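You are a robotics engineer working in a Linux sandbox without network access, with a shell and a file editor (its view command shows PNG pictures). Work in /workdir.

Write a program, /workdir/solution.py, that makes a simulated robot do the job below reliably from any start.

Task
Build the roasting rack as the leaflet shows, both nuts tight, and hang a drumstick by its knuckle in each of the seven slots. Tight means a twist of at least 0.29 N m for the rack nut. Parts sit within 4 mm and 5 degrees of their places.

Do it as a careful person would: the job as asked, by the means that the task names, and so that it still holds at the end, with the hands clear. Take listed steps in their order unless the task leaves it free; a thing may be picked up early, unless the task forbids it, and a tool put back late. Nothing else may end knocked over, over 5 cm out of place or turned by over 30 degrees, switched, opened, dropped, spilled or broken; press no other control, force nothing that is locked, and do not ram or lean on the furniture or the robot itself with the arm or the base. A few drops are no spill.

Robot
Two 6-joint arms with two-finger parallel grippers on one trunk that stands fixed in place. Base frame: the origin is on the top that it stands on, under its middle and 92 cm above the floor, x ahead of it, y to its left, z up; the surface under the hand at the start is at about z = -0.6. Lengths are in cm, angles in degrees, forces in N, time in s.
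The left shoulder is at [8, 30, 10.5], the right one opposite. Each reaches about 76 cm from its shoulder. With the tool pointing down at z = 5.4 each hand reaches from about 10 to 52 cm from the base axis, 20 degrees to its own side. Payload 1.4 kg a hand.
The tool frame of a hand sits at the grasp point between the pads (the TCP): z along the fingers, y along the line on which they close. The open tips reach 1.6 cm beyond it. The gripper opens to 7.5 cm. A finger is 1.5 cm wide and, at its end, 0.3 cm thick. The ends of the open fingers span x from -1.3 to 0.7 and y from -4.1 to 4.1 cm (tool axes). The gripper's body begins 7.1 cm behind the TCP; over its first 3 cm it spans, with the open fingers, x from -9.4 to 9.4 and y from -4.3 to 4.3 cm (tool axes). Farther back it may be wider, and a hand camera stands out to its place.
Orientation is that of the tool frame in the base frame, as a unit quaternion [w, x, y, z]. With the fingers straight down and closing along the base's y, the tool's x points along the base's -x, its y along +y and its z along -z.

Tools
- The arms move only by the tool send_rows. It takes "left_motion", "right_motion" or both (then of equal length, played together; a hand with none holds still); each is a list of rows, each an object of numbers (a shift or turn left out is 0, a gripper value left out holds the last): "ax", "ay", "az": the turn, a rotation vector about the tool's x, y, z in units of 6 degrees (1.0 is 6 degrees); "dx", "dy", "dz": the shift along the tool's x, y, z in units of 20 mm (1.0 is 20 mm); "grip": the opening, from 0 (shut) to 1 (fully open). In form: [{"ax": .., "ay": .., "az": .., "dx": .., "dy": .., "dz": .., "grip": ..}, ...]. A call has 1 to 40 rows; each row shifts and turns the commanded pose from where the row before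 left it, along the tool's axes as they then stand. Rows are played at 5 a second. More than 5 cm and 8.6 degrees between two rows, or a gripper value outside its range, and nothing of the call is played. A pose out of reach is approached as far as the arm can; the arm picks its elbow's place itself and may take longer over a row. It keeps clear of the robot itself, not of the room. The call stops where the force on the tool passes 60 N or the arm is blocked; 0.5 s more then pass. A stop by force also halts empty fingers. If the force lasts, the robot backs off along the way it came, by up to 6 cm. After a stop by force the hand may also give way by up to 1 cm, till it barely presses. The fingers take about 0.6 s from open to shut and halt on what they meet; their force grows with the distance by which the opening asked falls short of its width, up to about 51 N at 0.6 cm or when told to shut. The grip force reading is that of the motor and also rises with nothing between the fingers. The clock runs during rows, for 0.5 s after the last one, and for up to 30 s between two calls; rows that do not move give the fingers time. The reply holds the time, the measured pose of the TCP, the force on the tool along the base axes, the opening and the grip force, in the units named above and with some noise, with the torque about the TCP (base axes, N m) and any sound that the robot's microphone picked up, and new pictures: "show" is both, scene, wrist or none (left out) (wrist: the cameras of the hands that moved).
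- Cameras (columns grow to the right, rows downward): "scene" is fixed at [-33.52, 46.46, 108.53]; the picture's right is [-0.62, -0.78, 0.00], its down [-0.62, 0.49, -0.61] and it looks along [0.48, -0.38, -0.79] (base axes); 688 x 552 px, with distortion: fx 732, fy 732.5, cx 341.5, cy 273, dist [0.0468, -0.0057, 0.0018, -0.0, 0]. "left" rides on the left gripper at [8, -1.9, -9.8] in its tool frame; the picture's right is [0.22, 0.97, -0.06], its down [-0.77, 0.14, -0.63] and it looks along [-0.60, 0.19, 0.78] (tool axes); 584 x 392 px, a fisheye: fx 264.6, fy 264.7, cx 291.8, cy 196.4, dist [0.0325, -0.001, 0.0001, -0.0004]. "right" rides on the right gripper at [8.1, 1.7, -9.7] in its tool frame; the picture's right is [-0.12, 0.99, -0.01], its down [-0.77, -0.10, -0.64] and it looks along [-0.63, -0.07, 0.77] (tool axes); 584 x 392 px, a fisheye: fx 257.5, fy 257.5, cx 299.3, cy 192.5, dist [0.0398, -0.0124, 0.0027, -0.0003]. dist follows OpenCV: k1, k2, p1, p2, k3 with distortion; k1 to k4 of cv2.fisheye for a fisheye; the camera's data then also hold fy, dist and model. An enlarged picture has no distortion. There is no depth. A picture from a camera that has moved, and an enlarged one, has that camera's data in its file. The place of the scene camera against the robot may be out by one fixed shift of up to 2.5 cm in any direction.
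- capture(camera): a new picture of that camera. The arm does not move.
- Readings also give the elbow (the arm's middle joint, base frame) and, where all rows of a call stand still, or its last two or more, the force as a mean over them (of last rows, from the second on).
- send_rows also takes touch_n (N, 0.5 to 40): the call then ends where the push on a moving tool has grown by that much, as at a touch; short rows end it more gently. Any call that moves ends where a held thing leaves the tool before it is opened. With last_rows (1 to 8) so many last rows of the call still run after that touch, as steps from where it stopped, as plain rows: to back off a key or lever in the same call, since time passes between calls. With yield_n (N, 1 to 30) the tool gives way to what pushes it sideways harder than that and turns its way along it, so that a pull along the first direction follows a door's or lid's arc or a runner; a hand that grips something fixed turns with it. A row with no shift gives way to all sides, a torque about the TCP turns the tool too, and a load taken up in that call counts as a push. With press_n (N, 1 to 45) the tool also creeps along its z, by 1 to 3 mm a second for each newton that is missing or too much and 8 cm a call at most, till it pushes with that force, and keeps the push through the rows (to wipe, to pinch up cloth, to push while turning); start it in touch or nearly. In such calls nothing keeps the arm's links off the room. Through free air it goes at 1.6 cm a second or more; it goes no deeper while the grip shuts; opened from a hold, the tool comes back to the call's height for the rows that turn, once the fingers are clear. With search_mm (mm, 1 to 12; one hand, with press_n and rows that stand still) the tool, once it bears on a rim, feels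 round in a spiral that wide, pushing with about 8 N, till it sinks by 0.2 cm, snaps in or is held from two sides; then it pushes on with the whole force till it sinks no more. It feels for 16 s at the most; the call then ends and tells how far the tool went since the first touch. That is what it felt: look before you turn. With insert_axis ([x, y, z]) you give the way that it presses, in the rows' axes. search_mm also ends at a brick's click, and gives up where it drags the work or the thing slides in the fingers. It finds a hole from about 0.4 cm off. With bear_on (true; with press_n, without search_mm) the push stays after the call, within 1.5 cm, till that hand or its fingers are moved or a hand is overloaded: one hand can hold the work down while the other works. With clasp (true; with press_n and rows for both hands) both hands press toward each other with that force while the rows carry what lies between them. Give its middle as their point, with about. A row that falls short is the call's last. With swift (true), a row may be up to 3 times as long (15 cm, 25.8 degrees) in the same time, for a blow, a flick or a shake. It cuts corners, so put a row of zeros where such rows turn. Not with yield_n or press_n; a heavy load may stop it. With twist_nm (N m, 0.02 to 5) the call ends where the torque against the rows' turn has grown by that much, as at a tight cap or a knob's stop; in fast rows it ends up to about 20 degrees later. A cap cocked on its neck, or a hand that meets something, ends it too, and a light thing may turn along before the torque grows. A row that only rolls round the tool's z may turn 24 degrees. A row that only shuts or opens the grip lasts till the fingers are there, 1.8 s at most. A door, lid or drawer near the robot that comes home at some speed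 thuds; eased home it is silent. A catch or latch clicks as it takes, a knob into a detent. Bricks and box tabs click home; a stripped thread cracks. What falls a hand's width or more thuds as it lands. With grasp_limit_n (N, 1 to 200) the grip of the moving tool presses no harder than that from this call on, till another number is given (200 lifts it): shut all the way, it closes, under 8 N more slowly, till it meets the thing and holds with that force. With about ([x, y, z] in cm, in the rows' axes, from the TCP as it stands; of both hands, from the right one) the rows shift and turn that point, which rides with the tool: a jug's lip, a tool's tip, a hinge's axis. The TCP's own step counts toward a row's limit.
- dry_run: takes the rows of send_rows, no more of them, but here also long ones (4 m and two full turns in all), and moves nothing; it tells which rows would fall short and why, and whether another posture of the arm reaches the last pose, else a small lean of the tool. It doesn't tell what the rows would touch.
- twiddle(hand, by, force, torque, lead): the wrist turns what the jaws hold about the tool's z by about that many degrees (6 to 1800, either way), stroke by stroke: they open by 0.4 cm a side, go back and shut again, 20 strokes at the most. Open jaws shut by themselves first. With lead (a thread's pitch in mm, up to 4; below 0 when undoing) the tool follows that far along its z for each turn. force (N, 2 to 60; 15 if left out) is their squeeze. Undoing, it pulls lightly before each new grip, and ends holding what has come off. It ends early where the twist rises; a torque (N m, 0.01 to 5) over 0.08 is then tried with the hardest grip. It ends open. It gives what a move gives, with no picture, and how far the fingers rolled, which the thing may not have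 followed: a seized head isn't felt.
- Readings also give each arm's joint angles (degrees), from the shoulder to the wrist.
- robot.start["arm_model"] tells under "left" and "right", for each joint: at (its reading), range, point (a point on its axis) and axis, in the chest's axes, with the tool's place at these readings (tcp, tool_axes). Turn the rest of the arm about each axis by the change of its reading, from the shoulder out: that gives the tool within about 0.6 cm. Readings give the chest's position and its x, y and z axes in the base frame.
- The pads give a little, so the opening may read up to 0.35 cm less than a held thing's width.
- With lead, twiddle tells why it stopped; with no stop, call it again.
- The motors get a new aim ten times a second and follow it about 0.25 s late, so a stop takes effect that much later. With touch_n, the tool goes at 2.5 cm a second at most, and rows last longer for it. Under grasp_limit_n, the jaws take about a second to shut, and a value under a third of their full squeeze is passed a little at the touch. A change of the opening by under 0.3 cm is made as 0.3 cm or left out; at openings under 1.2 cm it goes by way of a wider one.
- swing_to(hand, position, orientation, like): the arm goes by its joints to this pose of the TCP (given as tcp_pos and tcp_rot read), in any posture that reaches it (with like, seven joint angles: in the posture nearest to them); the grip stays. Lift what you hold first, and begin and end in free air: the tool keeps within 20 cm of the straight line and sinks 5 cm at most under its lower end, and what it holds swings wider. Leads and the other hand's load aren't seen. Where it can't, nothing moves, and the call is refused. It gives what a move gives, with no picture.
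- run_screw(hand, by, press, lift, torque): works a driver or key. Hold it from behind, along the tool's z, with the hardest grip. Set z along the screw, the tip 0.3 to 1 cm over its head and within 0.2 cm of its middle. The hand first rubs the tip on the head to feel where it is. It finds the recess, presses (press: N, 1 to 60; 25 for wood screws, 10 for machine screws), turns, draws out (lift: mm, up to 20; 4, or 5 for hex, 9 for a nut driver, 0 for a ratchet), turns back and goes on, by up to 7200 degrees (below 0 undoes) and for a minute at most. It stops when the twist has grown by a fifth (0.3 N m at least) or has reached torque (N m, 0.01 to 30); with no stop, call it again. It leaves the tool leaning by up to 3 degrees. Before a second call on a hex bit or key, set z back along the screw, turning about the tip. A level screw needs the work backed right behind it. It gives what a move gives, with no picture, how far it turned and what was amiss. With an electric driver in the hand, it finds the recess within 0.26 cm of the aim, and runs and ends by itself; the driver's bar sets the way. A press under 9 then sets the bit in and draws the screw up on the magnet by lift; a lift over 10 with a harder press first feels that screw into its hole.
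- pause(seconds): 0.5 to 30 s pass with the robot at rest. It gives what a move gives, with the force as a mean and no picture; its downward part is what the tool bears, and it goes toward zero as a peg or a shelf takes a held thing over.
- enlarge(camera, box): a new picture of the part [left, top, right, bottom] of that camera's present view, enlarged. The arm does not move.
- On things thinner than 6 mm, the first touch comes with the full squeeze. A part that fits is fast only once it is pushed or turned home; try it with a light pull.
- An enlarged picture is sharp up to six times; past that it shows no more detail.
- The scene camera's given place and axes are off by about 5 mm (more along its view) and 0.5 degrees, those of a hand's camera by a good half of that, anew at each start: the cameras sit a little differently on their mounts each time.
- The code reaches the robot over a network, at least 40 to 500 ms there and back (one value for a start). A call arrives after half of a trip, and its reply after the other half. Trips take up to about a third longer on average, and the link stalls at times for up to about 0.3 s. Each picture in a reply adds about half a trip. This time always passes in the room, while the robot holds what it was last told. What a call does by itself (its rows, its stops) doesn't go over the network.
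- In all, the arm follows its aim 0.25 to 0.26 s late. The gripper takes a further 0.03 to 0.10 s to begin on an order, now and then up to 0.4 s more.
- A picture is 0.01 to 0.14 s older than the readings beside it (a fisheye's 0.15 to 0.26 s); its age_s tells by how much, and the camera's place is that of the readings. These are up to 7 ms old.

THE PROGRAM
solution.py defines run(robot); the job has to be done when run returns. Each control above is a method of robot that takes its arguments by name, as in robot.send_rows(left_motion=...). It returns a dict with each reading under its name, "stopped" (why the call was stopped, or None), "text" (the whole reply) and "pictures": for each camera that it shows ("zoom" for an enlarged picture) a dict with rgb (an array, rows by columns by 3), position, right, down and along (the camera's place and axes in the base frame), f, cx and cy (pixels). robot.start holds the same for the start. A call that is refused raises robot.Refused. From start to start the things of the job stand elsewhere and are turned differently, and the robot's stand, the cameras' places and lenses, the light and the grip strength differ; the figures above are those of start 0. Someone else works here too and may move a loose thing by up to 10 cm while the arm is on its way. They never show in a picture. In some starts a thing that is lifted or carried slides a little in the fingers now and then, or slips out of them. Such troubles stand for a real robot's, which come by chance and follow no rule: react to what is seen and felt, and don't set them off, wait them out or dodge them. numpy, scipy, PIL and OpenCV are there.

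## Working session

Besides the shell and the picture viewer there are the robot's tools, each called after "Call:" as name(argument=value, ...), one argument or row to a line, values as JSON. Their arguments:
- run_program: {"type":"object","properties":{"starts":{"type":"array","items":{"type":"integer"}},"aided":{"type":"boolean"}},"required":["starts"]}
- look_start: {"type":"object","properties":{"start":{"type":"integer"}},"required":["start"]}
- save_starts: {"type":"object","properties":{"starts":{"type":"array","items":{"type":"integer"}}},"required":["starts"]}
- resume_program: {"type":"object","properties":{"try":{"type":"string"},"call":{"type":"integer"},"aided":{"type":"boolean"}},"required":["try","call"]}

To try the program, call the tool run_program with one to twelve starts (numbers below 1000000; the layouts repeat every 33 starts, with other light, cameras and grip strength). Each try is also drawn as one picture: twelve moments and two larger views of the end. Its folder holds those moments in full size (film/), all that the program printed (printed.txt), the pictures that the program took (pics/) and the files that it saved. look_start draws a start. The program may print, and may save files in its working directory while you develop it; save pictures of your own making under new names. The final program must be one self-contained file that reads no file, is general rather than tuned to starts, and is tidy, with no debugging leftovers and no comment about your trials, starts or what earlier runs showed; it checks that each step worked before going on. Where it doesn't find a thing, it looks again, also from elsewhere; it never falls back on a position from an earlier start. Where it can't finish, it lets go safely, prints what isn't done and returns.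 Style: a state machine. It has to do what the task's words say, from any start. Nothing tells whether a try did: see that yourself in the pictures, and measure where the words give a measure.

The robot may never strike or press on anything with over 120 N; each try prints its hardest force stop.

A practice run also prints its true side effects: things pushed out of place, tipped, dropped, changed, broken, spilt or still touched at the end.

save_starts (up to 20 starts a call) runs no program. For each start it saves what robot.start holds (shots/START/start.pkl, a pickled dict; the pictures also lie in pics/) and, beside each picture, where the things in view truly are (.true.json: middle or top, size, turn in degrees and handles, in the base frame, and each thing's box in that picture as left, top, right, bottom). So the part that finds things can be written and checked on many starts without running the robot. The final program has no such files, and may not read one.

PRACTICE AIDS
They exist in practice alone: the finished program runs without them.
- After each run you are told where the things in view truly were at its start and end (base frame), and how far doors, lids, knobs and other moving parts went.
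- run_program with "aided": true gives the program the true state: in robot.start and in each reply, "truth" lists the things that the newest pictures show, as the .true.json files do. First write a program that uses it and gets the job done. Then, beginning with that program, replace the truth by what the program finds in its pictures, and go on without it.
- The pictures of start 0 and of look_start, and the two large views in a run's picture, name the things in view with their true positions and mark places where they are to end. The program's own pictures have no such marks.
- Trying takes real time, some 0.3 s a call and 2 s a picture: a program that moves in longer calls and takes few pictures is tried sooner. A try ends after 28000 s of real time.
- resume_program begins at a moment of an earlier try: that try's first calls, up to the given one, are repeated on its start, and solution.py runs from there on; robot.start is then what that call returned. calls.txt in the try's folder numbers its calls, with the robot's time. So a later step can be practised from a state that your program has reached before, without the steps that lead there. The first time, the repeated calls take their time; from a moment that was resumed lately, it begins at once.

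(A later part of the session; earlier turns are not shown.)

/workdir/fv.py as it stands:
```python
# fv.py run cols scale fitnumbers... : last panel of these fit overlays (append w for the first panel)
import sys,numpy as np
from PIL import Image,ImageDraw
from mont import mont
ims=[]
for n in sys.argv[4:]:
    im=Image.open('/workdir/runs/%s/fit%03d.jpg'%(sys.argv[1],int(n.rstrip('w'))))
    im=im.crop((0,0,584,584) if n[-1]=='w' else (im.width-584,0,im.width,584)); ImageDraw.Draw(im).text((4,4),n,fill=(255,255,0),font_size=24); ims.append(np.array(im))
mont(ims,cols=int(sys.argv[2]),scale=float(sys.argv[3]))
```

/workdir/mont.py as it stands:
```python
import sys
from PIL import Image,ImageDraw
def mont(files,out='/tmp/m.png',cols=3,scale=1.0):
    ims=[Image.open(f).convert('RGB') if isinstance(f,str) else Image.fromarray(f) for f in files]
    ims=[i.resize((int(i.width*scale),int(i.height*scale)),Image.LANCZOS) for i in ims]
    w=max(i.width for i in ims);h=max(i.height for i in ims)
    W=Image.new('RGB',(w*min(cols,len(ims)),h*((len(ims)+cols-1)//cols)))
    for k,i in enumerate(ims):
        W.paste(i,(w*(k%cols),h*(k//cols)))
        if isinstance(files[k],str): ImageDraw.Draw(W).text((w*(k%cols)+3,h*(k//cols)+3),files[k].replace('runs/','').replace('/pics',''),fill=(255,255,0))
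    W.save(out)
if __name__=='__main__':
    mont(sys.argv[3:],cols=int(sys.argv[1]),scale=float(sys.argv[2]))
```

```bash
cd /workdir && cat src/fit.py src/find.py src/dv.py src/rec.py; cat lg.sh b.sh
```

```text
# ------------------------------------------------------------------- shapes
# Nominal sizes; all parts share one scale, which is measured. Origins: the middle of the tray's, a post's and a
# nut's bottom, of the rail's top, and of the underside of a drumstick's knuckle. In the finished rack z is up.
TRAY_HALF, TRAY_FLOOR, TRAY_RIM = np.array([14.6, 7.0]), 0.4, 2.0
SOCKET_X, SOCKET_TOP, SOCKET_FLOOR = 12.1, 3.0, 0.45
POST_WIDTH, POST_SHOULDER, POST_LENGTH = 1.17, 13.5, 15.0
RAIL_HALF, RAIL_THICKNESS, SLOT_PITCH, SLOT_HALF, SLOT_END = np.array([13.5, 3.0]), 0.3, 5.8, 0.8, 0.9
NUT_RADIUS, NUT_HEIGHT = 1.3, 1.8
KNUCKLE_RADIUS, KNUCKLE_MIDDLE = 1.12, 0.62
DRUMSTICK_PROFILE = ((-10.4, 0), (-10.28, 0.55), (-9.8, 1.3), (-8.88, 1.8), (-7.5, 1.96), (-5.9, 1.78), (-4.1, 1.28),
                     (-2.55, 0.78), (-1.4, 0.6), (-0.7, 0.58), (0, 0.68), (0.2, 1.08), (0.6, 1.13), (1.05, 1.03),
                     (1.22, 0.7), (1.27, 0))
SLOTS = [(SLOT_PITCH * (k - 1.5), -1) for k in range(4)] + [(SLOT_PITCH * (k - 1), 1) for k in range(3)]
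# How a part's colour differs from what lies beside it, where that is known.
ANY, BRIGHTER, REDDER = (0, 0, 0), (1, 0, 0), (0, 0.4, 0.25)


def edges(a, b, first, second, sharp, cue):
    """Rows of short edge pieces: both ends, the faces' normals right and left, whether it is a crease, its cue."""
    a, b, first, second = np.broadcast_arrays(a, b, first, second)
    rows = []
    for p, q, m, n in zip(a, b, first, second):
        cuts = np.linspace(p, q, 1 + math.ceil(norm(q - p) / 0.7))
        rows += [np.r_[u, v, m, n, sharp, cue] for u, v in zip(cuts, cuts[1:])]
    return np.reshape(rows, (-1, 16))


def ring(radius, sides, centre):
    return turn(Z, (np.arange(sides) + 0.5) * 360 / sides) @ X * radius + centre


def rim(corners, cue=ANY):
    """Edges round a level face that lies to the left of the corners' way."""
    return edges(corners, np.roll(corners, -1, 0), Z, Z, 1, cue)


def lathe(profile, sides, creases=(), cue=ANY):
    """Edges of a turned body, from heights and radii that run from its bottom to its top."""
    rings = [ring(r, sides, Z * z) for z, r in profile]
    faces = [unit(np.cross(np.roll(a + b, -1, 0) - a - b, b - a)) for a, b in zip(rings, rings[1:])]
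    along = [edges(a, b, n, np.roll(n, 1, 0), sides == 4, cue) for a, b, n in zip(rings, rings[1:], faces) if abs(n[0, 2]) < 0.95]
    around = [edges(rings[k], np.roll(rings[k], -1, 0), faces[k - 1], faces[k], k in creases, cue) for k in range(1, len(faces))]
    return np.vstack(along + around)


def rail_corners():
    corners = []
    for side in (-1, 1):
        notches = [(x + dx * SLOT_HALF, y) for x, s in SLOTS if s == side
                   for dx, y in ((-1, RAIL_HALF[1]), (-1, SLOT_END), (1, SLOT_END), (1, RAIL_HALF[1]))]
        corners += [(-side * x, side * y, 0) for x, y in [RAIL_HALF * (-1, 1), *notches, RAIL_HALF]]
    return np.array(corners)


DIAGONAL = math.sqrt(0.5)
STUD_PROFILE = ((POST_SHOULDER + RAIL_THICKNESS, 0.3), (POST_LENGTH - 0.15, 0.3), (POST_LENGTH, 0.2), (POST_LENGTH, 0))
BAR = lathe([(z, r * POST_WIDTH * DIAGONAL) for z, r in ((0, 0), (0, 1), (POST_SHOULDER, 1), (POST_SHOULDER, 0))], 4, (1, 2))
SOCKET = np.vstack([rim(ring(width * DIAGONAL, 4, Z * SOCKET_TOP)[::way], BRIGHTER) for width, way in ((2.1, 1), (1.3, -1))])
OUTLINES = {
    "tray": np.vstack([SOCKET + np.r_[[x, 0, 0] * 2, np.zeros(10)] for x in (-SOCKET_X, SOCKET_X)]),
    "post": np.vstack([np.repeat(BAR, np.where(BAR[:, 2] == BAR[:, 5], 4, 1), 0), lathe(STUD_PROFILE, 12, (2,))]),
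    "rail": np.vstack([rim(rail_corners())] + [rim(ring(0.43, 10, X * x)[::-1]) for x in (-SOCKET_X, SOCKET_X)]),
    "nut": lathe(((0.48, 0), (0.48, 1.27), (NUT_HEIGHT - 0.2, 1.27), (NUT_HEIGHT, 1.16), (NUT_HEIGHT, 0)), 20, (3,)),
    "drumstick": np.vstack([lathe(DRUMSTICK_PROFILE[:9], 24, cue=REDDER), lathe(DRUMSTICK_PROFILE[8:], 16)]),
}
OUTLINES["knuckle"] = np.repeat(lathe(DRUMSTICK_PROFILE[10:], 16), 2, 0)
OUTLINES["stud"] = np.repeat(lathe(STUD_PROFILE, 12, (2,)), 2, 0)
OUTLINES["standing post"] = OUTLINES["post"][OUTLINES["post"][:, 2] > SOCKET_TOP]
OUTLINES["frame"] = np.vstack([OUTLINES["tray"]] + [OUTLINES["standing post"] + np.r_[[x, 0, SOCKET_FLOOR] * 2, np.zeros(10)]
                                                    for x in (-SOCKET_X, SOCKET_X)])


def facing_edges(outline, scale, eye):
    """The pieces of an outline that show from a point: their ends, in the part's frame like the point, and their cues."""
    ends = outline[:, :6].reshape(-1, 2, 3) * scale
    sight = eye - ends.mean(1)
    first, second = (sight * outline[:, 6:9]).sum(1) > 0, (sight * outline[:, 9:12]).sum(1) > 0
    keep = (first != second) | (first & (outline[:, 12] > 0))
    keep &= norm(np.cross(unit(sight), unit(ends[:, 1] - ends[:, 0]))) > 0.3
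    return np.where(second[:, None, None], ends, ends[:, ::-1])[keep], outline[keep, 13:]


def visible_edges(outline, T, scale, view):
    ends, cues = facing_edges(outline, scale, apply(inv(T), view.eye))
    shown = view.shows(apply(T, ends)).all(1)
    return ends[shown], cues[shown]


def edge_strength(slopes, along, cue):
    """From 0 to 1: how clearly these colour slopes make an edge that runs in the given direction."""
    u, v = along[..., :1], along[..., 1:]
    across, lengthwise = slopes[..., :3] * v - slopes[..., 3:] * u, slopes[..., :3] * u + slopes[..., 3:] * v
    contrast = np.maximum(np.where(cue.any(-1), (across * cue).sum(-1) - abs((lengthwise * cue).sum(-1)),
                                   norm(across) - 1.5 * norm(lengthwise)), 0)
    return contrast / (contrast + 0.06)


class Fit:
    """A part's pose, found by laying its outline on the edges in some views.

    The spread says how far it may lie from the guess: three shifts and three turns in the given frame.
    The support is the share of the outline that lies on an edge."""

    def __init__(self, outline, views, guess, scale, frame, spread, scale_spread=0.0):
        self.outline, self.views, self.guess, self.frame = outline, views, guess, frame
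        self.first_scale, self.spread = scale, np.maximum(np.r_[spread, scale_spread], 1e-5)
        self.T, self.scale, self.support, self.merit, self.pieces = guess, scale, 0.0, -1.0, 0
        for start in self.candidates():
            self.refine(start)

    def placed(self, x):
        return self.frame @ pose(turn(x[..., 3:6]), x[..., :3]) @ inv(self.frame) @ self.guess

    def candidates(self):
        """The guess, and the best few of many poses around it."""
        x = np.random.default_rng(0).uniform(-2, 2, (1500, 7)) * self.spread * (1, 1, 1, 1, 1, 1, 0)
        poses, score = self.placed(x), np.zeros(len(x))
        levers = norm(np.cross(apply(inv(self.frame) @ self.guess, self.outline[:, :3])[:, None], np.eye(3))).mean(0)
        reach = self.spread[:6] * np.r_[1, 1, 1, np.radians(levers)]
        coarse = float(np.clip(np.sort(reach)[-3:].mean() / 3, 0.04, 0.25))
        for view in self.views:
            ends, cue = visible_edges(self.outline, self.guess, self.scale, view)
            if len(ends):
                every = 1 + len(ends) // 80
                uv = view.project(np.einsum("mij,nkj->mnki", poses[:, :3, :3], ends[::every]) + poses[:, None, None, :3, 3])
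                slopes = view.slopes(uv.mean(2), coarse * np.median(view.magnification(apply(self.guess, ends))))
                score += edge_strength(slopes, unit(uv[:, :, 1] - uv[:, :, 0]), cue[::every]).sum(1) * every
        chosen = [np.zeros(7)]
        for k in np.argsort(-score)[:60]:
            if len(chosen) < 5 and min(norm((x[k] - c)[:6] / self.spread[:6] * reach) for c in chosen) > 2 * coarse:
                chosen.append(x[k])
        return chosen

    def matches(self, view, x, reach):
        """For each visible piece: how far off the nearest edge is, how clear it is, and how the piece moves with x."""
        T, scale = self.placed(x), self.first_scale * (1 + x[6])
        ends, cue = visible_edges(self.outline, T, scale, view)
        middle, uv = ends.mean(1), view.project(apply(T, ends))
        size, along = view.magnification(apply(T, middle)), unit(uv[:, 1] - uv[:, 0])
        if not len(ends):
            return np.zeros(0), np.zeros(0), np.zeros(0), np.zeros((0, 9))
        across, grain = along[:, ::-1] * (1, -1), 0.02 + 0.7 / size
        offsets = np.linspace(-1, 1, 21) * (reach + 2 * grain)[:, None]
        spots = uv[:, :1] + (uv[:, 1:] - uv[:, :1]) * np.linspace(0.15, 0.85, 4)[:, None]
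        spots = spots[:, None] + (offsets * size[:, None])[..., None, None] * across[:, None, None]
        strength = edge_strength(view.slopes(spots, np.median(size) * (reach / 10 + 0.01)).mean(2), along[:, None], cue[:, None])
        peaks = strength[:, 1:-1] * (strength[:, 1:-1] >= np.maximum(strength[:, :-2], strength[:, 2:]))
        n, k = np.arange(len(ends)), 1 + (peaks * np.exp(-np.linspace(-0.9, 0.9, 19) ** 2)).argmax(1)
        before, top, after = strength[n, k - 1], strength[n, k], strength[n, k + 1]
        between = np.clip(0.5 * (before - after) / np.minimum(before + after - 2 * top, -1e-9), -0.5, 0.5)
        nudges = np.diag([1e-3] * 3 + [1e-2] * 3 + [1e-4])
        moved = [view.project(apply(P, middle * (1 + d[6]))) for P, d in zip(self.placed(x + nudges), nudges)]
        J = ((moved - view.project(apply(T, middle))) * across).sum(-1).T / np.diag(nudges) / size[:, None]
        return offsets[n, k] + between * (offsets[:, 1] - offsets[:, 0]), peaks[n, k - 1], grain, np.c_[J, across]

    def refine(self, start):
        """Draw the outline onto the edges, each view being allowed a small shift; keep the result if it is the best."""
        apart = any(norm(v.eye - self.views[0].eye) > 0.1 for v in self.views)
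        spread = np.r_[self.spread, np.repeat([v.doubt if apart else 1e-4 for v in self.views], 2)]
        x = np.r_[start, np.zeros(2 * len(self.views))]
        for reach in (0.35, 0.25, 0.15, 0.08, 0.04, 0.02):
            H, g, agreement = np.diag(spread ** -2.0), -x / spread ** 2, []
            for k, view in enumerate(self.views):
                own = np.r_[:7, 7 + 2 * k, 8 + 2 * k]
                off, clarity, grain, J = self.matches(view, x[:7], reach + norm(x[own[7:]]))
                off = off - J[:, 7:] @ x[own[7:]]
                agreement.append(clarity / (1 + (off / (1.5 * grain + reach / 2)) ** 2) ** 2)
                weighted = J.T * agreement[-1] / (1.5 * grain) ** 2
                H[np.ix_(own, own)] += weighted @ J
                g[own] += weighted @ off
            x += np.linalg.solve(H, g)
        agreement = np.concatenate(agreement)
        merit = (agreement.sum() - 0.1 * ((x / spread) ** 2).sum()) / (len(agreement) + 5)
        if merit > self.merit and len(agreement):
            self.T, self.scale, self.merit = self.placed(x[:7]), self.first_scale * (1 + x[6]), merit
            self.support, self.pieces = float((agreement > 0.2).mean()), len(agreement)


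def refit(outline, views, guess, scale, frame, spread, wider=4):
    """A fit near the guess or, where that is clearly better, so many times farther from it."""
    near = Fit(outline, views, guess, scale, frame, spread)
    if near.support > 0.85:
        return near
    far = Fit(outline, views, guess, scale, frame, np.multiply(spread, wider))
    far = Fit(outline, views, far.T, scale, frame, spread)
    return far if far.support > near.support + 0.1 else near


# ---------------------------------------------------------------- searching
CELL, COUNTER = 0.2, ((2, -75), (62, 55))
# The ways in which a part may rest, and how far it may be from them.
RESTS = {
    "rail": [(pose(p=Z * z), (0.2, 0.2, 0.4, 1, 1, 1)) for z in (2.2, 0.8)],
    "post": [(pose(p=Z * 0.5), (0.2, 0.2, 0.3, 0.1, 0.1, 23)), (pose(turn(Y, 90), (-7, 0, 1.1)), (0.4, 0.4, 0.5, 3, 3, 2))],
    "nut": [(pose(p=Z * 0.5), (0.2, 0.2, 0.3, 0, 0, 0)), (pose(turn(Y, 90), (-0.9, 0, 1.7)), (0.2, 0.2, 0.3, 0, 0, 8))],
    "drumstick": [(pose(turn(Y, 95), (4.5, 0, 1.9)), (0.3, 0.3, 0.4, 3, 3, 3))],
}


def trust(view, points):
    """How much a view counts at these points: the more, the nearer and the steeper it sees them."""
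    shown = cv2.erode(view.shows(points).astype(np.uint8), np.ones((5, 5)))
    return np.float32(shown * view.eye[2] ** 4 / norm(points - view.eye) ** 6)


def peaks(score, count, apart):
    """Rows and columns of the highest summits that lie so many cm apart."""
    r, c = np.nonzero((score == ndimage.maximum_filter(score, int(2 * apart / CELL))) & (score > 0.1))
    return np.c_[r, c][np.argsort(-score[r, c])[:count]]


def level_matches(views, outline, rest, scale, count):
    """Poses in which an outline, as seen from above, lies best on the edges that the views agree on."""
    ends, cues = facing_edges(outline, scale, apply(inv(rest), 300 * Z))
    ends, cues = apply(rest, ends[::1 + len(ends) // 70]), cues[::1 + len(ends) // 70]
    points, slopes, weights = grid(*COUNTER, CELL, np.median(ends[..., 2])), 0, 1e-6
    for view in views:
        image, weight = blur(sample(view.colours(), view.project(points)), 0.8), trust(view, points)[..., None]
        slopes += weight * np.dstack([cv2.Sobel(image, cv2.CV_32F, *d, scale=0.3) for d in ((1, 0), (0, 1))])
        weights += weight
    slopes, strengths, pad, (rows, cols) = slopes / weights, {}, int(16 / CELL), points.shape[:2]
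    best, best_yaw = np.zeros((2, rows, cols), np.float32)
    for yaw in np.arange(0, 360, 20 / norm(ends[..., :2]).max()):
        turned, score = ends @ turn(Z, yaw).T, np.zeros_like(best)
        ways = np.round(heading(turned[:, 0] - turned[:, 1]) / 15) % 24
        for (c, r, _), way, cue in zip(np.round(turned.mean(1) / CELL).astype(int) + pad, ways, cues):
            if (way, *cue) not in strengths:
                strengths[(way, *cue)] = np.pad(edge_strength(slopes, turn(Z, 15 * way)[:2, 0], cue), pad).astype(np.float32)
            score += strengths[(way, *cue)][r:r + rows, c:c + cols]
        best_yaw[score > best] = yaw
        best = np.maximum(best, score)
    return [pose(turn(Z, best_yaw[r, c]), points[r, c] * (1, 1, 0)) @ rest for r, c in peaks(best / len(ends), count, 2.2)]


def upright_matches(views, rest, count):
    """Poses at which the views agree on the two sides of a thin upright bar."""
    floor, scores = grid(*COUNTER, CELL, 0), []
    for z in (4, 7, 10, 12.5):
        points, score, weights = floor + Z * z, 0, 0.3
        for view in views:
            shown = view.shows(points)
            p = points[shown]
            sight = unit(p - view.eye)
            along = unit(view.project(p + Z) - view.project(p))
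            sides = [edge_strength(view.slopes(view.project(p + d * unit(np.cross(sight, Z))), 2), along, np.zeros(3)) for d in (-0.7, 0.7)]
            weight, both = np.zeros((2, *shown.shape))
            weight[shown], both[shown] = np.minimum(3 * norm(sight[:, :2]), 1) * (25 / norm(p - view.eye)) ** 2, np.minimum(*sides)
            score, weights = score + weight * both, weights + weight
        scores.append(score / weights)
    return [shifted(rest, floor[r, c]) for r, c in peaks(np.prod(scores, 0) ** (1 / len(scores)), count, 2.2)]


def best_views(views, points, count=5):
    """The views that show these points whole and largest."""
    return sorted(views, key=lambda v: -v.shows(points).mean() ** 2 * v.f / norm(points.mean(0) - v.eye))[:count]


def confirm(views, kind, guess, scale, spread, scale_spread=0.0):
    points = apply(guess, OUTLINES[kind][:, :3] * scale)
    return Fit(OUTLINES[kind], best_views(views, points), guess, scale, pose(p=points.mean(0)), spread, scale_spread)


def find_tray(views):
    """Fits of the tray to pairs of sockets; their distance gives the scale of all parts."""
    sockets = [T[:3, 3] for T in level_matches(views, SOCKET, pose(), 1.0, 6)]
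    return [confirm(views, "tray", pose(turn(Z, heading(a - b)), (a + b) / 2), norm(a - b) / (2 * SOCKET_X), (0.1, 0.1, 0, 0, 0, 0.5), 0.01)
            for a in sockets for b in sockets if a[1] < b[1] and abs(norm(a - b) / (2 * SOCKET_X) - 1) < 0.14]


def find(views, kind, scale, count, fallen=False):
    """Fits of a kind of part at the places where it seems to be; one that may have fallen can rest in more ways."""
    fits = []
    for rest, spread in RESTS[kind] if fallen else RESTS[kind][:1]:
        if kind == "post" and rest[2, 2] > 0.5:
            guesses = upright_matches(views, rest, count)
        else:
            guesses = level_matches(views, OUTLINES[kind], rest, scale, count)
        fits += [confirm(views, kind, guess, scale, spread) for guess in guesses]
    return fits


def relief(views, floor):
    """Heights of the tall things on a raster: at each cell the level at which the views' patterns agree best."""
    levels, greys, scores = np.arange(29.0), [blur(v.tones().mean(-1), 1.2) for v in views], []
    for z in levels:
        points, total, squares, count = floor + Z * z, 0, 0, 0
        for view, grey in zip(views, greys):
            seen = np.float32((trust(view, points) > 0) & (norm(points - view.eye) < 3.2 * (view.eye[2] - z)))
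            image = sample(grey, view.project(points))
            detail = image - blur(image, 2)
            detail *= seen / np.sqrt(blur(detail ** 2, 2.5) + 0.02 ** 2)
            total, squares, count = total + detail, squares + detail ** 2, count + seen
        scores.append(blur((total ** 2 - squares) / (count * (count - 1) + 4), 2))
    heights = levels[np.argmax(scores, 0)] * (np.max(scores, 0) > 0.35)
    patches = ndimage.label(heights > 6)[0]
    return heights * (patches > 0) * (np.bincount(patches.ravel())[patches] > 25)

import os as _os, traceback as _tb, sys as _sys, glob as _glob, json as _json
_out=open('out.txt','w'); _rob=None; _t0=_tm.time()
def P(*a): print('[%d]'%(len(_rob.log)-1),*['%.2f'%x if isinstance(x,float) else x for x in a],file=_out,flush=True)
_nfit=[0]; CAP=7000
def show(s,guess):
    _nfit[0]+=1; D=inv(s.frame)@s.T@inv(guess)@s.frame; views=s.views
    P('  fit%d'%_nfit[0],[n for n,o in OUTLINES.items() if o is s.outline][0],s.T[:3,3],'d',D[:3,3],turn_of(D),'sup',s.support,float(s.merit),s.pieces,''.join('L' if v.doubt<.1 else '-' for v in views))
    ims=[]
    for v in views[-3:]:
        im=v.rgb[...,::-1].copy()
        for e in visible_edges(s.outline,s.T,s.scale,v)[0]:
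            cv2.polylines(im,[np.clip(v.project(apply(s.T,np.array([e[0]*.75+e[1]*.25,e[0]*.25+e[1]*.75])))*16,-1e6,1e6).astype(np.int32).reshape(-1,1,2)],False,(0,255,0),1,cv2.LINE_AA,4)
        ims.append(cv2.resize(im,(584,584)))
    if ims: cv2.imwrite('fit%03d.jpg'%_nfit[0],np.hstack(ims))
_refit=refit
def refit(o,v,guess,*a):
    f=_refit(o,v,guess,*a); show(f,guess); return f
def dump(o):
    if isinstance(o,Rec): return 'robot'
    if isinstance(o,type) and globals().get(o.__name__) is o: return 'class '+o.__name__
    if isinstance(o,Exception): return 'trouble'
    if o is _rob.Refused: return 'class Trouble'
def checkpoint(name,J):
    V=J.__dict__.pop('views',None)
    if V: _pk.dump((J.calibration.__dict__,[v.__getstate__() for v in V],[]),open('cal.pkl','wb'))
    if name in('choose','rise','recover'): return
    P('time',_rob.log[-1][2].get('clock'),int(_tm.time()-_t0))
    p=_pk.Pickler(open('ck_%d.pkl'%(len(_rob.log)-1+OFFSET),'wb')); p.persistent_id=dump; p.dump(J); _rob.save()
    if name==STOP or _tm.time()-_t0>CAP or len(J.troubles)>9: print('CUT'); raise KeyboardInterrupt
def restore(f):
    u=_pk.Unpickler(open(f,'rb')); u.persistent_load=lambda i:_rob if i=='robot' else Trouble() if i=='trouble' else globals()[i[6:]]; return u.load()
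View.__getstate__=lambda s:dict(s.__dict__,cache={})
def run(robot):
    global _rob
    _rob=robot=Rec(robot)
    try:
        if RESUME:
            J=restore('/workdir/runs/%s/ck_%d.pkl'%(RESUME,OFFSET)); st=J.state; Job.rise=lambda s:(HOOK(s) or st)
        else: J=Job(robot)
        J.run()
    except KeyboardInterrupt: pass
    except Exception: P(_tb.format_exc()); print('EXC')
    finally: robot.save()
def HOOK(J): pass

import pickle as _pk, time as _tm
np.set_printoptions(precision=2, suppress=True, linewidth=200)
class Rec:
    def __init__(s, robot):
        s.r = robot; s.start = robot.start; s.Refused = robot.Refused; s.log = [('start', {}, s.strip(robot.start))]
    def strip(s, r):
        o = dict(r); o['pictures'] = {c: {k: v for k, v in p.items() if k != 'rgb'} for c, p in (r.get('pictures') or {}).items()}
        return o
    def __getattr__(s, n):
        def f(**k):
            t = _tm.time(); r = getattr(s.r, n)(**k); o = s.strip(r); o['wall'] = _tm.time() - t
            s.log.append((n, k, o))
            for w in ('thud', 'crack', 'click', 'heard', 'sound'):
                if w in r['text']: i = r['text'].index(w); P('SOUND', r['text'][max(i - 40, 0):i + 60].replace('\n', ' | ')); break
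            return r
        return f
    def save(s):
        _pk.dump(s.log, open('log.pkl', 'wb'))
#!/bin/bash
# lg.sh run from to [pattern to drop]
awk -v a=$2 -v b=$3 '{n=substr($1,2)+0; if(n>=a&&n<=b)print}' /workdir/runs/$1/out.txt | grep -v -E "${4:-cand|STATE choose| time }" | sed -e 's/  */ /g' -e 's/\[ /[/g' -e 's/ \]/]/g' -e 's/ sag .*//' | cut -c1-170
#!/bin/bash
# b.sh [resume_run call [stop_state [hookfile]]]
cd /workdir; (for f in kin cam fit find arm room plan job rec dv $4; do cat src/$f.py; done; echo "RESUME,OFFSET,STOP='$1',${2:-0},'$3'") > solution.py; python -c "import ast;ast.parse(open('/workdir/solution.py').read())"; python -m pyflakes solution.py 2>/dev/null | head
```

```bash
cd /workdir && for s in 58 65 56; do echo == $s; grep -n -E "TROUBLE|hung|STATE" runs/024_start$s/out.txt | cut -c1-140 | awk '{$1=$1};1' | head -70; done
```

```text
== 58
1:[0] STATE rise
2:[7] STATE survey
48:[60] STATE choose
49:[60] STATE stand_post
69:[99] STATE choose
70:[99] STATE stand_post
84:[127] STATE choose
85:[127] STATE lay_rail
102:[160] STATE choose
103:[160] STATE fit_nut
151:[329] STATE check
156:[344] STATE choose
157:[344] STATE fit_nut
203:[508] STATE check
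210:[522] STATE choose
211:[522] STATE hang_drumstick
229:[554] hung (-8.7, -1) [-0.07 -1.76 0.01]
230:[554] STATE choose
231:[554] STATE hang_drumstick
255:[592] hung (-2.9, -1) [ 0. -1.71 0.01]
256:[592] STATE choose
257:[592] STATE hang_drumstick
278:[624] hung (2.9, -1) [ 0.05 -1.91 0. ]
279:[624] STATE choose
280:[624] STATE hang_drumstick
298:[656] hung (8.7, -1) [ 0.11 -2.14 0.15]
299:[656] STATE choose
300:[656] STATE hang_drumstick
333:[704] hung (-5.8, 1) [0.07 2.06 0. ]
334:[704] STATE choose
335:[704] STATE hang_drumstick
353:[737] hung (0.0, 1) [-0.06 1.93 0. ]
354:[737] STATE choose
355:[737] STATE hang_drumstick
361:[747] TROUBLE hang_drumstick the fingers have missed the drumstick
362:[747] STATE recover
363:[749] STATE choose
364:[749] STATE hang_drumstick
397:[787] TROUBLE hang_drumstick the drumstick does not hang straight
398:[787] STATE recover
399:[793] STATE choose
400:[793] STATE search
414:[805] STATE choose
415:[805] STATE search
429:[815] STATE choose
430:[815] STATE search
444:[826] STATE choose
445:[826] STATE search
459:[837] STATE choose
460:[837] STATE search
474:[848] STATE choose
475:[848] STATE search
489:[860] STATE choose
490:[860] STATE search
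492:[860] STATE finish
== 65
1:[0] STATE rise
2:[7] STATE survey
47:[56] STATE choose
48:[56] STATE search
63:[65] STATE choose
64:[65] STATE stand_post
87:[103] TROUBLE stand_post the post is not where it was
88:[103] STATE recover
89:[104] STATE check
94:[116] STATE choose
95:[116] STATE search
112:[128] STATE choose
113:[128] STATE stand_post
130:[161] STATE choose
131:[161] STATE stand_post
145:[188] STATE choose
146:[188] STATE lay_rail
163:[221] STATE choose
164:[221] STATE fit_nut
214:[382] TROUBLE fit_nut the arm fell short
215:[382] STATE recover
216:[382] STATE choose
217:[382] STATE fit_nut
265:[534] STATE check
272:[548] STATE choose
273:[548] STATE hang_drumstick
297:[591] hung (8.7, -1) [ 0.01 -2.2 0.11]
298:[591] STATE choose
299:[591] STATE hang_drumstick
305:[602] TROUBLE hang_drumstick the fingers have missed the drumstick
306:[602] STATE recover
307:[604] STATE choose
308:[604] STATE hang_drumstick
335:[649] hung (-2.9, -1) [ 0.23 -1.67 0.11]
336:[649] STATE choose
337:[649] STATE hang_drumstick
352:[671] TROUBLE hang_drumstick there is no free way
353:[671] STATE recover
354:[672] STATE choose
355:[672] STATE hang_drumstick
372:[699] hung (-8.7, -1) [-0.02 -1.66 0.14]
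373:[699] STATE choose
374:[699] STATE hang_drumstick
398:[741] hung (2.9, -1) [-0.22 -1.91 0.16]
399:[741] STATE choose
400:[741] STATE hang_drumstick
436:[791] hung (0.0, 1) [ 0.12 2.52 -0. ]
437:[791] STATE choose
438:[791] STATE hang_drumstick
474:[836] TROUBLE hang_drumstick the drumstick does not hang straight
475:[836] STATE recover
476:[837] STATE choose
477:[837] STATE hang_drumstick
506:[864] TROUBLE hang_drumstick the drumstick does not hang straight
507:[864] STATE recover
508:[869] TROUBLE recover stopped in row 7 (right hand): the held thing left the tool; the commanded pose is now the measured one
509:[869] STATE recover
510:[871] STATE choose
511:[871] STATE search
525:[882] STATE choose
526:[882] STATE search
540:[893] STATE choose
541:[893] STATE search
555:[900] STATE choose
556:[900] STATE search
570:[907] STATE choose
571:[907] STATE search
585:[916] STATE choose
586:[916] STATE search
600:[927] STATE choose
== 56
1:[0] STATE rise
2:[7] STATE survey
48:[60] STATE choose
49:[60] STATE stand_post
69:[96] STATE choose
70:[96] STATE stand_post
84:[121] STATE choose
85:[121] STATE lay_rail
96:[146] STATE choose
97:[146] STATE lay_rail
114:[180] STATE choose
115:[180] STATE fit_nut
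163:[334] STATE check
168:[349] STATE choose
169:[349] STATE fit_nut
207:[461] STATE check
214:[474] STATE choose
215:[474] STATE hang_drumstick
239:[510] hung (2.9, -1) [ 0.13 -1.91 0.12]
240:[510] STATE choose
241:[510] STATE hang_drumstick
259:[543] hung (8.7, -1) [ 0.05 -1.82 0.11]
260:[543] STATE choose
261:[543] STATE hang_drumstick
282:[580] hung (-8.7, -1) [ 0.06 -1.73 -0. ]
283:[580] STATE choose
284:[580] STATE hang_drumstick
305:[619] hung (-2.9, -1) [-0.02 -1.77 0. ]
306:[619] STATE choose
307:[619] STATE hang_drumstick
340:[657] TROUBLE hang_drumstick the drumstick does not hang straight
341:[657] STATE recover
342:[658] STATE choose
343:[658] STATE hang_drumstick
357:[679] hung (5.8, 1) [-0.03 2.27 -0. ]
358:[679] STATE choose
359:[679] STATE hang_drumstick
386:[725] hung (-5.8, 1) [-0.18 1.84 0.04]
387:[725] STATE choose
388:[725] STATE hang_drumstick
390:[725] TROUBLE hang_drumstick no hand can move the drumstick
391:[725] STATE recover
392:[725] STATE move_part
398:[737] TROUBLE move_part stopped in row 4 (left hand): the held thing left the tool; the commanded pose is now the measured one
399:[737] STATE recover
400:[740] TROUBLE recover stopped in row 5 (left hand): the held thing left the tool; the commanded pose is now the measured one
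401:[740] STATE recover
402:[742] STATE choose
403:[742] STATE search
418:[754] STATE choose
419:[754] STATE hang_drumstick
422:[755] TROUBLE hang_drumstick there is no free way
423:[755] STATE recover
424:[755] STATE choose
425:[755] STATE hang_drumstick
428:[756] TROUBLE hang_drumstick there is no free way
429:[756] STATE recover
430:[756] STATE choose
431:[756] STATE search
446:[762] STATE choose
447:[762] STATE hang_drumstick
450:[763] TROUBLE hang_drumstick there is no free way
451:[763] STATE recover
452:[763] STATE choose
453:[763] STATE hang_drumstick
486:[801] TROUBLE hang_drumstick the drumstick does not hang straight
487:[801] STATE recover
488:[802] STATE choose
489:[802] STATE hang_drumstick
503:[814] TROUBLE hang_drumstick there is no room to lean the hand
```

```bash
cd /workdir && ./lg.sh 024_start58 737 815 "STATE choose| time "
```

```text
[737] fit130 knuckle [22.15 -5.65 13.74] d [0.09 0.04 0.] [-0.02 0.61 0.] sup 0.90 0.49 40 -
[737] hung (0.0, 1) [-0.06 1.93 0.]
[737] STATE hang_drumstick
[737] fetch drumstick [19.33 -23.56 2.09] right -0.34 z [0.11 0.5 -0.86]
[741] fit131 drumstick [19.3 -23.55 2.08] d [-0.04 0.01 -0.] [-0.11 0.06 -0.14] sup 0.85 0.50 87 L
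[746] miss [-1.41 0.18 -0.16] [-1.4 -5.4 13.3]
[747] open 0.48 0.80
[747] TROUBLE hang_drumstick the fingers have missed the drumstick
[747] STATE recover
[749] STATE hang_drumstick
[749] fetch drumstick [19.3 -23.55 2.08] right -0.95 z [0.11 0.5 -0.86]
[753] fit132 drumstick [19.24 -23.57 2.05] d [-0.04 -0.02 -0.] [-0.31 0.14 0.12] sup 0.84 0.44 88 L
[758] miss [0.36 -0.08 -0.06] [-2. -2.2 3.9]
[759] open 0.03 4.30
[762] fit133 drumstick [18.34 -27.22 13.17] d [-0.29 -0. -0.26] [2.61 1.91 -7.16] sup 0.60 0.32 109 LL
[762] held 2.17 axis [0.28 0.66 0.7] [-0.23 -0.03 0.88] at [17.08 2.26 -0.61]
[762] upright 74.88 slant 45.95 way 4.12 45 0.38 3.10
[765] fit134 drumstick [24.05 -31.8 13.31] d [0.2 0. 0.19] [1.38 3.62 1.24] sup 0.35 0.15 62 LL
[765] held 2.17 axis [0.08 -0.64 0.76] [-0.24 -0.01 0.97] at [20.65 9.04 -0.59]
[765] upright -40.28 slant 40.38 way 19.12 10 0.41 2.70
[768] fit135 drumstick [26.71 -25.1 15.29] d [-0.19 -0.03 -0.16] [3.26 6.01 -8.94] sup 0.51 0.25 106 LL
[768] held 2.17 axis [-0.03 0.49 0.87] [-0.26 -0.04 0.96] at [13.24 10.49 1.44]
[768] upright 77.53 slant 28.09 way -10.88 40 0.46 3.10
[771] fit136 drumstick [25.12 -34.33 13.81] d [-0.31 -0.03 -0.11] [1.19 9.72 -7.14] sup 0.36 0.18 119 LL
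[771] held 2.17 axis [0.11 0.96 0.24] [-0.05 -0.06 0.95] at [23.05 10.65 -0.1]
[771] upright 89.02 slant 75.76 way -10.88 35 0.48 2.70
[774] fit137 drumstick [27.67 -40.58 20.78] d [-0.03 -0.02 -0.04] [1.97 3.68 1.53] sup 0.54 0.26 67 LL
[774] held 2.17 axis [-0.05 0.05 1.] [-0.31 -0.04 1.02] at [28.97 14.66 7.11]
[774] upright -35.62 slant 3.68 way 19.12 15 0.48 1.60
[777] fit138 drumstick [24.77 -31.02 18.86] d [0.31 -0.03 0.3] [2.11 -13.09 1.69] sup 0.25 0.14 63 LL
[777] held 2.13 axis [-0.84 -0.01 0.54] [-0.13 -0.04 0.96] at [19.72 9.75 5.21]
[777] upright -39.69 slant 57.09 way 19.12 15 0.48 1.80
[780] fit139 drumstick [35.68 -26.65 27.52] d [0.19 -0.13 0.12] [-0.04 -9.86 -4.05] sup 0.38 0.19 108 LL
[780] held 2.13 axis [0.42 0.38 0.83] [0.17 -0.13 1.24] at [13.07 20.28 14.06]
[780] upright 105.12 slant 34.18 way -10.88 35 0.48 1.70
[783] fit140 drumstick [27.83 -25.56 13.99] d [-0.03 -0. -0.11] [1.41 17.27 -4.99] sup 0.26 0.13 107 LL
[783] held 2.13 axis [0.82 0.55 0.12] [0.28 -0.03 0.92] at [13.49 11.71 0.06]
[783] upright 84.28 slant 83.28 way -10.88 40 0.46 1.90
[786] fit141 drumstick [35.24 -31.12 14.18] d [0.27 -0.02 0.3] [1.91 9.58 1.5] sup 0.48 0.23 66 LL
[786] held 2.13 axis [-0.08 0.15 0.99] [0.03 -0.04 1.39] at [17.75 20.43 0.08]
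[786] upright -32.95 slant 9.58 way 4.12 15 0.53 2.00
[787] TROUBLE hang_drumstick the drumstick does not hang straight
[787] STATE recover
[793] STATE search
[805] cand drumstick [20.7 -23.87 1.97] [-0.8 -0.6 0.01] 0.52 0.85
[805] cand drumstick [57.84 -10.02 2.81] [-0.76 -0.65 -0.09] 0.26 0.51
[805] cand drumstick [36.27 -17.91 0.88] [-0.99 0. -0.14] 0.18 0.32
[805] cand drumstick [35.73 6.65 2.28] [-0.98 0.19 -0.07] 0.18 0.38
[805] cand drumstick [35.71 -17.29 0.46] [-0.03 -0.97 -0.23] 0.15 0.28
[805] cand drumstick [14.68 -4.59 1.1] [-0.99 -0.11 -0.11] 0.14 0.23
[805] cand drumstick [17.25 -5.42 2.17] [-0.31 -0.95 -0.06] 0.13 0.21
[805] cand drumstick [45.65 -18.45 2.32] [0.2 -0.98 0.03] 0.13 0.23
[805] cand drumstick [45.89 2.35 2.52] [0.17 0.98 0.07] 0.12 0.24
[805] cand drumstick [18.69 -3.3 2.62] [0.1 0.99 -0.07] 0.12 0.22
[805] cand drumstick [24.21 7.02 1.55] [0.62 0.77 -0.16] 0.12 0.23
[805] cand drumstick [35.51 5.55 1.71] [-0.09 0.99 -0.12] 0.10 0.18
[805] STATE search
[815] cand drumstick [20.71 -23.81 1.94] [-0.8 -0.6 0.02] 0.52 0.88
[815] cand drumstick [19.93 6.98 1.42] [0.18 0.97 -0.16] 0.19 0.38
[815] cand drumstick [19.65 0.81 2.12] [-0.07 -0.99 -0.1] 0.19 0.30
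[815] cand drumstick [35.66 -17.35 0.53] [-0.05 -0.97 -0.23] 0.18 0.33
[815] cand drumstick [17.2 -14.96 2.23] [-0.09 -0.99 -0.13] 0.18 0.30
[815] cand drumstick [38.67 5.3 1.77] [-0.9 0.44 0.02] 0.17 0.33
[815] cand drumstick [36.16 -17.97 1.] [-0.98 0.02 -0.18] 0.16 0.30
[815] cand drumstick [38.21 5.93 2.76] [0.34 0.94 -0.06] 0.15 0.30
[815] cand drumstick [18.82 -5.03 1.18] [-0.1 -0.99 -0.13] 0.15 0.31
[815] cand drumstick [45.8 2.45 2.22] [0.2 0.98 0.02] 0.14 0.26
[815] cand drumstick [17.94 -11.17 2.41] [-0.14 -0.99 -0.02] 0.14 0.25
[815] cand drumstick [35.49 4.15 1.81] [-0.98 0.13 -0.11] 0.10 0.17
[815] STATE search
```

```bash
cd /workdir && python fv.py 024_start58 2 0.55 131 132 133 134 135 136 137 138
```

```text
(no output)
```

View /tmp/m.png

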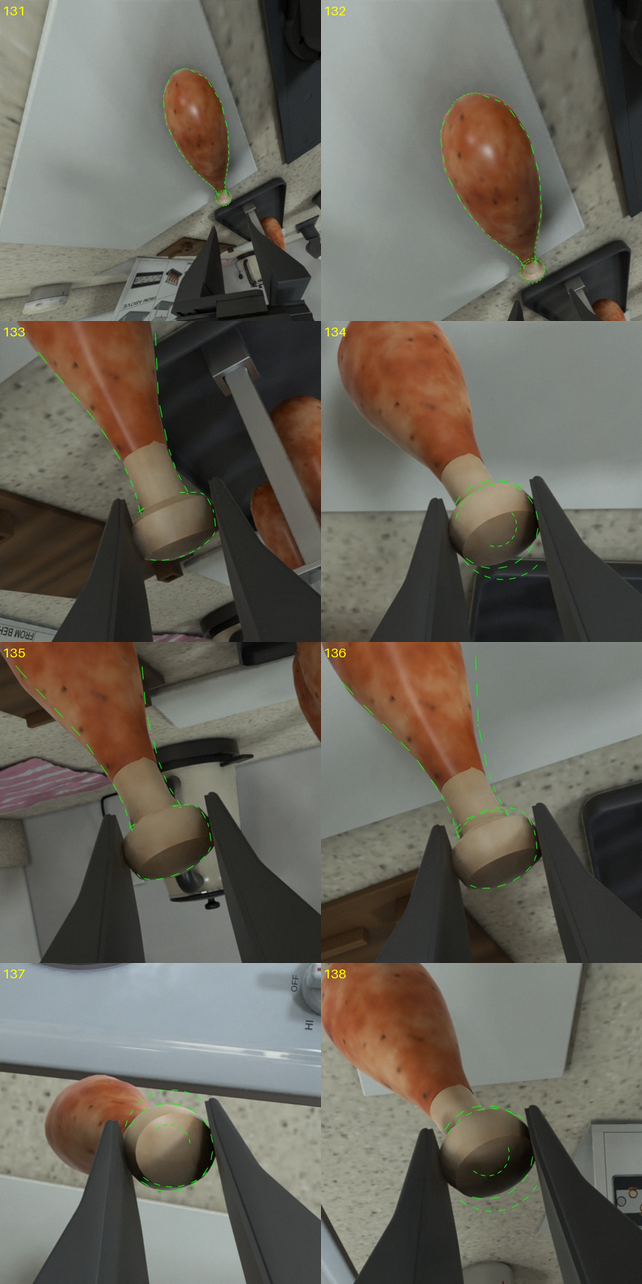

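```bash
cd /workdir && ./lg.sh 024_start65 591 604; ./lg.sh 024_start65 649 672; ./lg.sh 024_start65 741 870 "cand|STATE choose| time |held"
```

```text
[591] fit94 knuckle [19.04 -40.69 14.93] d [-0.31 0.01 0.1] [2.37 5. -0.] sup 0.90 0.46 40 L
[591] hung (8.7, -1) [0.01 -2.2 0.11]
[591] STATE hang_drumstick
[591] fetch drumstick [19.92 -63.7 1.81] right 0.85 z [0.01 -0.17 -0.98]
[595] fit95 drumstick [19.59 -63.73 2.11] d [-0.31 -0.02 0.16] [-1.69 -0.21 -0.3] sup 0.77 0.45 70 -
[601] miss [-0.04 0.19 -0.06] [0.6 0.6 2.]
[602] open 0.46 2.60
[602] TROUBLE hang_drumstick the fingers have missed the drumstick
[602] STATE recover
[604] STATE hang_drumstick
[604] fetch drumstick [19.59 -63.73 2.11] right 1.05 z [0.01 -0.17 -0.98]
[649] fit105 knuckle [21.22 -29.04 14.89] d [0.2 -0.3 0.12] [3.44 4.12 -0.] sup 0.85 0.38 40 L
[649] hung (-2.9, -1) [0.23 -1.67 0.11]
[649] STATE hang_drumstick
[649] fetch drumstick [27.18 -63.46 1.91] right 0.70 z [0.01 -0.17 -0.98]
[653] fit106 drumstick [26.93 -63.41 1.98] d [-0.21 0.05 0.05] [-0.27 -0.02 -0.45] sup 0.81 0.42 70 -
[658] miss [0.3 0.21 -0.2] [0.1 2.6 2.5]
[659] again 6.40
[661] again 6.00
[663] again 5.80
[665] open 0.04 5.80
[668] fit107 drumstick [26.6 -59.72 14.09] d [-0.24 -0.01 -0.22] [2.15 4.22 -1.47] sup 0.83 0.50 105 --
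[668] held 2.39 axis [0.06 -0.44 0.9] [-0.29 -0.01 0.55] at [22.58 7.57 -1.06]
[668] upright 35.81 slant 26.22 way 321.73 25 0.18 4.60
[671] fit108 drumstick [19.58 -53.18 13.32] d [-0.22 -0.01 -0.16] [3.48 3.89 -1.8] sup 0.80 0.45 118 LL
[671] held 2.39 axis [0.39 -0.2 0.9] [-0.26 -0.01 0.6] at [17.38 0.04 -1.53]
[671] upright 23.78 slant 25.88 way 321.73 25 0.19 4.40
[671] TROUBLE hang_drumstick there is no free way
[671] STATE recover
[672] STATE hang_drumstick
[741] fit125 knuckle [20.25 -35.07 14.95] d [-0. 0.19 0.16] [4.01 2.83 0.] sup 0.95 0.46 40 L
[741] hung (2.9, -1) [-0.22 -1.91 0.16]
[741] STATE hang_drumstick
[741] fetch drumstick [34.48 -9.23 2.2] right 0.65 z [-0. 0. -1.]
[745] fit126 drumstick [34.56 -9.23 2.18] d [0.07 0. 0.02] [0.37 -0.21 0.11] sup 0.89 0.44 82 L
[746] miss [0.05 0.05 -0.05] [0.9 0.4 0.6]
[747] again 5.70
[749] again 7.20
[751] again 6.60
[753] open 0.04 6.90
[756] fit127 drumstick [36.95 -4.75 14.93] d [-0.28 0. -0.16] [3.46 -0.96 2.69] sup 0.51 0.25 57 LL
[756] upright -38.50 slant 44.96 way -8.13 20 0.51 4.30
[759] fit128 drumstick [42.1 -0.65 22.87] d [-0.14 -0.1 -0.1] [2.68 5.97 -6.21] sup 0.39 0.21 99 LL
[759] upright 69.53 slant 5.97 way -8.13 35 0.48 4.00
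[762] fit129 drumstick [42.7 -8.27 15.51] d [-0.17 -0.05 -0.11] [2.25 4.31 -7.43] sup 0.50 0.27 105 LL
[762] upright 77.40 slant 48.33 way -8.13 30 0.51 3.90
[765] fit130 drumstick [40.94 -12. 15.3] d [-0.11 0.01 -0.2] [6.65 -0.91 -0.6] sup 0.74 0.41 127 LL
[765] upright 3.71 slant 21.08 way -8.13 20 0.52 3.80
[768] fit131 drumstick [37.72 -4.95 14.96] d [-0.08 -0.05 -0.04] [7.62 -5.24 -1.81] sup 0.65 0.35 125 LL
[768] upright 11.80 slant 27.24 way -8.13 20 0.53 4.10
[771] fit132 drumstick [37.24 -4.24 17.28] d [-0.19 -0.06 -0.28] [7.89 0.83 -3.35] sup 0.66 0.37 116 LL
[771] upright 23.99 slant 21.16 way -8.13 25 0.53 4.70
[774] fit133 drumstick [28.65 -32.97 16.21] d [-0.06 -0.07 -0.18] [4.85 -1.68 -1.76] sup 0.47 0.23 117 LL
[774] fit134 rail [22.63 -32.38 14.82] d [-0.01 0.18 0.] [0.13 -0.04 -0.23] sup 0.90 0.58 69 LL
[777] fit135 knuckle [26.74 -33.16 15.93] d [-0.03 0.01 -0.04] [0.16 0.06 -0.08] sup 0.79 0.48 58 LL
[777] fit136 rail [22.71 -32.43 14.83] d [0.07 -0.05 0.02] [-0.06 -0.36 0.1] sup 0.94 0.58 83 LL
[786] fit137 knuckle [25.14 -32.79 16.07] d [0.01 0.03 -0.02] [0.17 -0.77 -0.11] sup 0.85 0.47 54 --
[791] fit138 knuckle [25.3 -32.94 14.9] d [0.68 -0.23 0.02] [-0.21 0.36 -0.] sup 0.85 0.37 40 L
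[791] hung (0.0, 1) [0.12 2.52 -0.]
[791] STATE hang_drumstick
[791] fetch drumstick [29.34 -11.32 2.18] right 0.45 z [-0.13 0.18 -0.98]
[795] fit139 drumstick [29.4 -11.3 2.19] d [0.06 0.02 0.01] [0.04 -0.01 -0.08] sup 0.86 0.42 79 L
[800] miss [0.21 0.04 -0.11] [1.5 -0.6 3.2]
[801] again 6.20
[803] again 6.50
[805] again 6.20
[807] open 0.01 6.30
[810] fit140 drumstick [29.5 -6.58 14.48] d [-0.02 -0. -0.14] [3.52 -3.51 2.37] sup 0.55 0.24 55 LL
[810] upright -36.04 slant 47.51 way 6.74 20 0.51 4.20
[813] fit141 drumstick [29.04 -1.94 23.34] d [-0.07 -0.02 -0.07] [-0.37 -3.66 -1.12] sup 0.30 0.17 100 LL
[813] upright 106.55 slant 40.34 way -8.26 40 0.46 4.70
[817] fit142 drumstick [32.35 -8. 14.86] d [-0.16 0.06 -0.1] [-0.97 -10.15 -1.61] sup 0.34 0.16 95 LL
[817] upright -77.88 slant 76.16 way 6.74 20 0.51 4.40
[820] fit143 drumstick [39.55 -5.56 24.22] d [0.13 -0.09 -0.06] [-0.91 11.48 -4.66] sup 0.35 0.17 94 --
[820] upright 107.50 slant 11.49 way -8.26 40 0.46 3.70
[823] fit144 drumstick [28.8 -4.74 16.53] d [0.34 -0.12 0.11] [-1.26 9.73 -4.03] sup 0.35 0.18 102 LL
[823] upright 103.31 slant 75.71 way -8.26 40 0.46 4.90
[826] fit145 drumstick [31.89 -15.96 17.38] d [0.03 -0.01 -0.06] [4.05 -2.19 2.69] sup 0.47 0.22 49 LL
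[826] upright -35.66 slant 2.19 way 6.74 20 0.51 4.20
[829] fit146 drumstick [24.95 -11.48 17.27] d [-0.03 0.01 -0.02] [4.45 -12.85 2.52] sup 0.52 0.22 52 LL
[829] upright -35.79 slant 56.86 way 6.74 20 0.51 3.30
[832] fit147 drumstick [22.21 -1.9 23.29] d [0.07 -0.04 0.07] [-1.39 6.13 -0.93] sup 0.22 0.13 51 LL
[832] upright 148.75 slant 72.13 way -8.26 40 0.46 3.20
[835] fit148 drumstick [29.3 -5.15 16.55] d [-0. 0. 0.06] [1.34 -7.41 0.9] sup 0.35 0.18 60 LL
[835] upright -37.61 slant 7.41 way 6.74 20 0.51 3.30
[836] TROUBLE hang_drumstick the drumstick does not hang straight
[836] STATE recover
[837] STATE hang_drumstick
[839] fit149 drumstick [21.84 -4.36 17.9] d [0.14 -0.03 0.11] [3.91 4.16 2.75] sup 0.32 0.13 56 LL
[839] upright -34.72 slant 61.85 way -8.26 25 0.53 3.20
[842] fit150 drumstick [21.21 1.81 25.64] d [0.09 -0.02 0.05] [-0.21 12.21 -3.86] sup 0.39 0.17 96 --
[842] upright 98.76 slant 12.21 way -8.26 40 0.46 2.90
[845] fit151 drumstick [17.66 -4.65 16.8] d [0.27 -0. 0.24] [-0.39 6. -2.75] sup 0.32 0.18 96 LL
[845] upright 100.41 slant 72.00 way 336.74 40 0.41 3.50
[848] fit152 drumstick [26.57 -12.14 14.96] d [0.39 0.03 0.28] [0.18 11.88 0.43] sup 0.30 0.13 66 LL
[848] upright -39.85 slant 10.12 way -8.26 25 0.53 3.10
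[851] fit153 drumstick [15.15 -4.32 16.69] d [0.1 -0.01 0.06] [2.41 -1.6 1.42] sup 0.25 0.10 60 LL
[851] upright -32.45 slant 67.60 way 6.74 20 0.51 2.50
[854] fit154 drumstick [12.35 5.74 25.44] d [0.27 -0.01 0.11] [-0.45 -5.52 -2.64] sup 0.24 0.14 96 --
[854] upright 103.60 slant 16.48 way -8.26 30 0.51 2.40
[857] fit155 drumstick [11.12 -5.73 16.71] d [-0.04 0.01 -0.02] [-0.22 8.37 0.36] sup 0.15 0.09 88 LL
[857] upright 43.99 slant 30.37 way 336.74 45 0.38 2.20
[860] fit156 drumstick [28.64 -26.08 16.46] d [-0.01 0.02 0.07] [0.33 -9.85 0.81] sup 0.21 0.11 95 LL
[860] upright 99.07 slant 56.15 way -8.26 35 0.48 2.80
[863] fit157 drumstick [36.69 -29.6 17.21] d [-0.13 -0.01 -0.1] [-1.11 3.85 -2.37] sup 0.20 0.10 86 LL
[863] upright -61.14 slant 40.15 way -8.26 20 0.48 2.60
[864] TROUBLE hang_drumstick the drumstick does not hang straight
[864] STATE recover
[869] STATE recover
```

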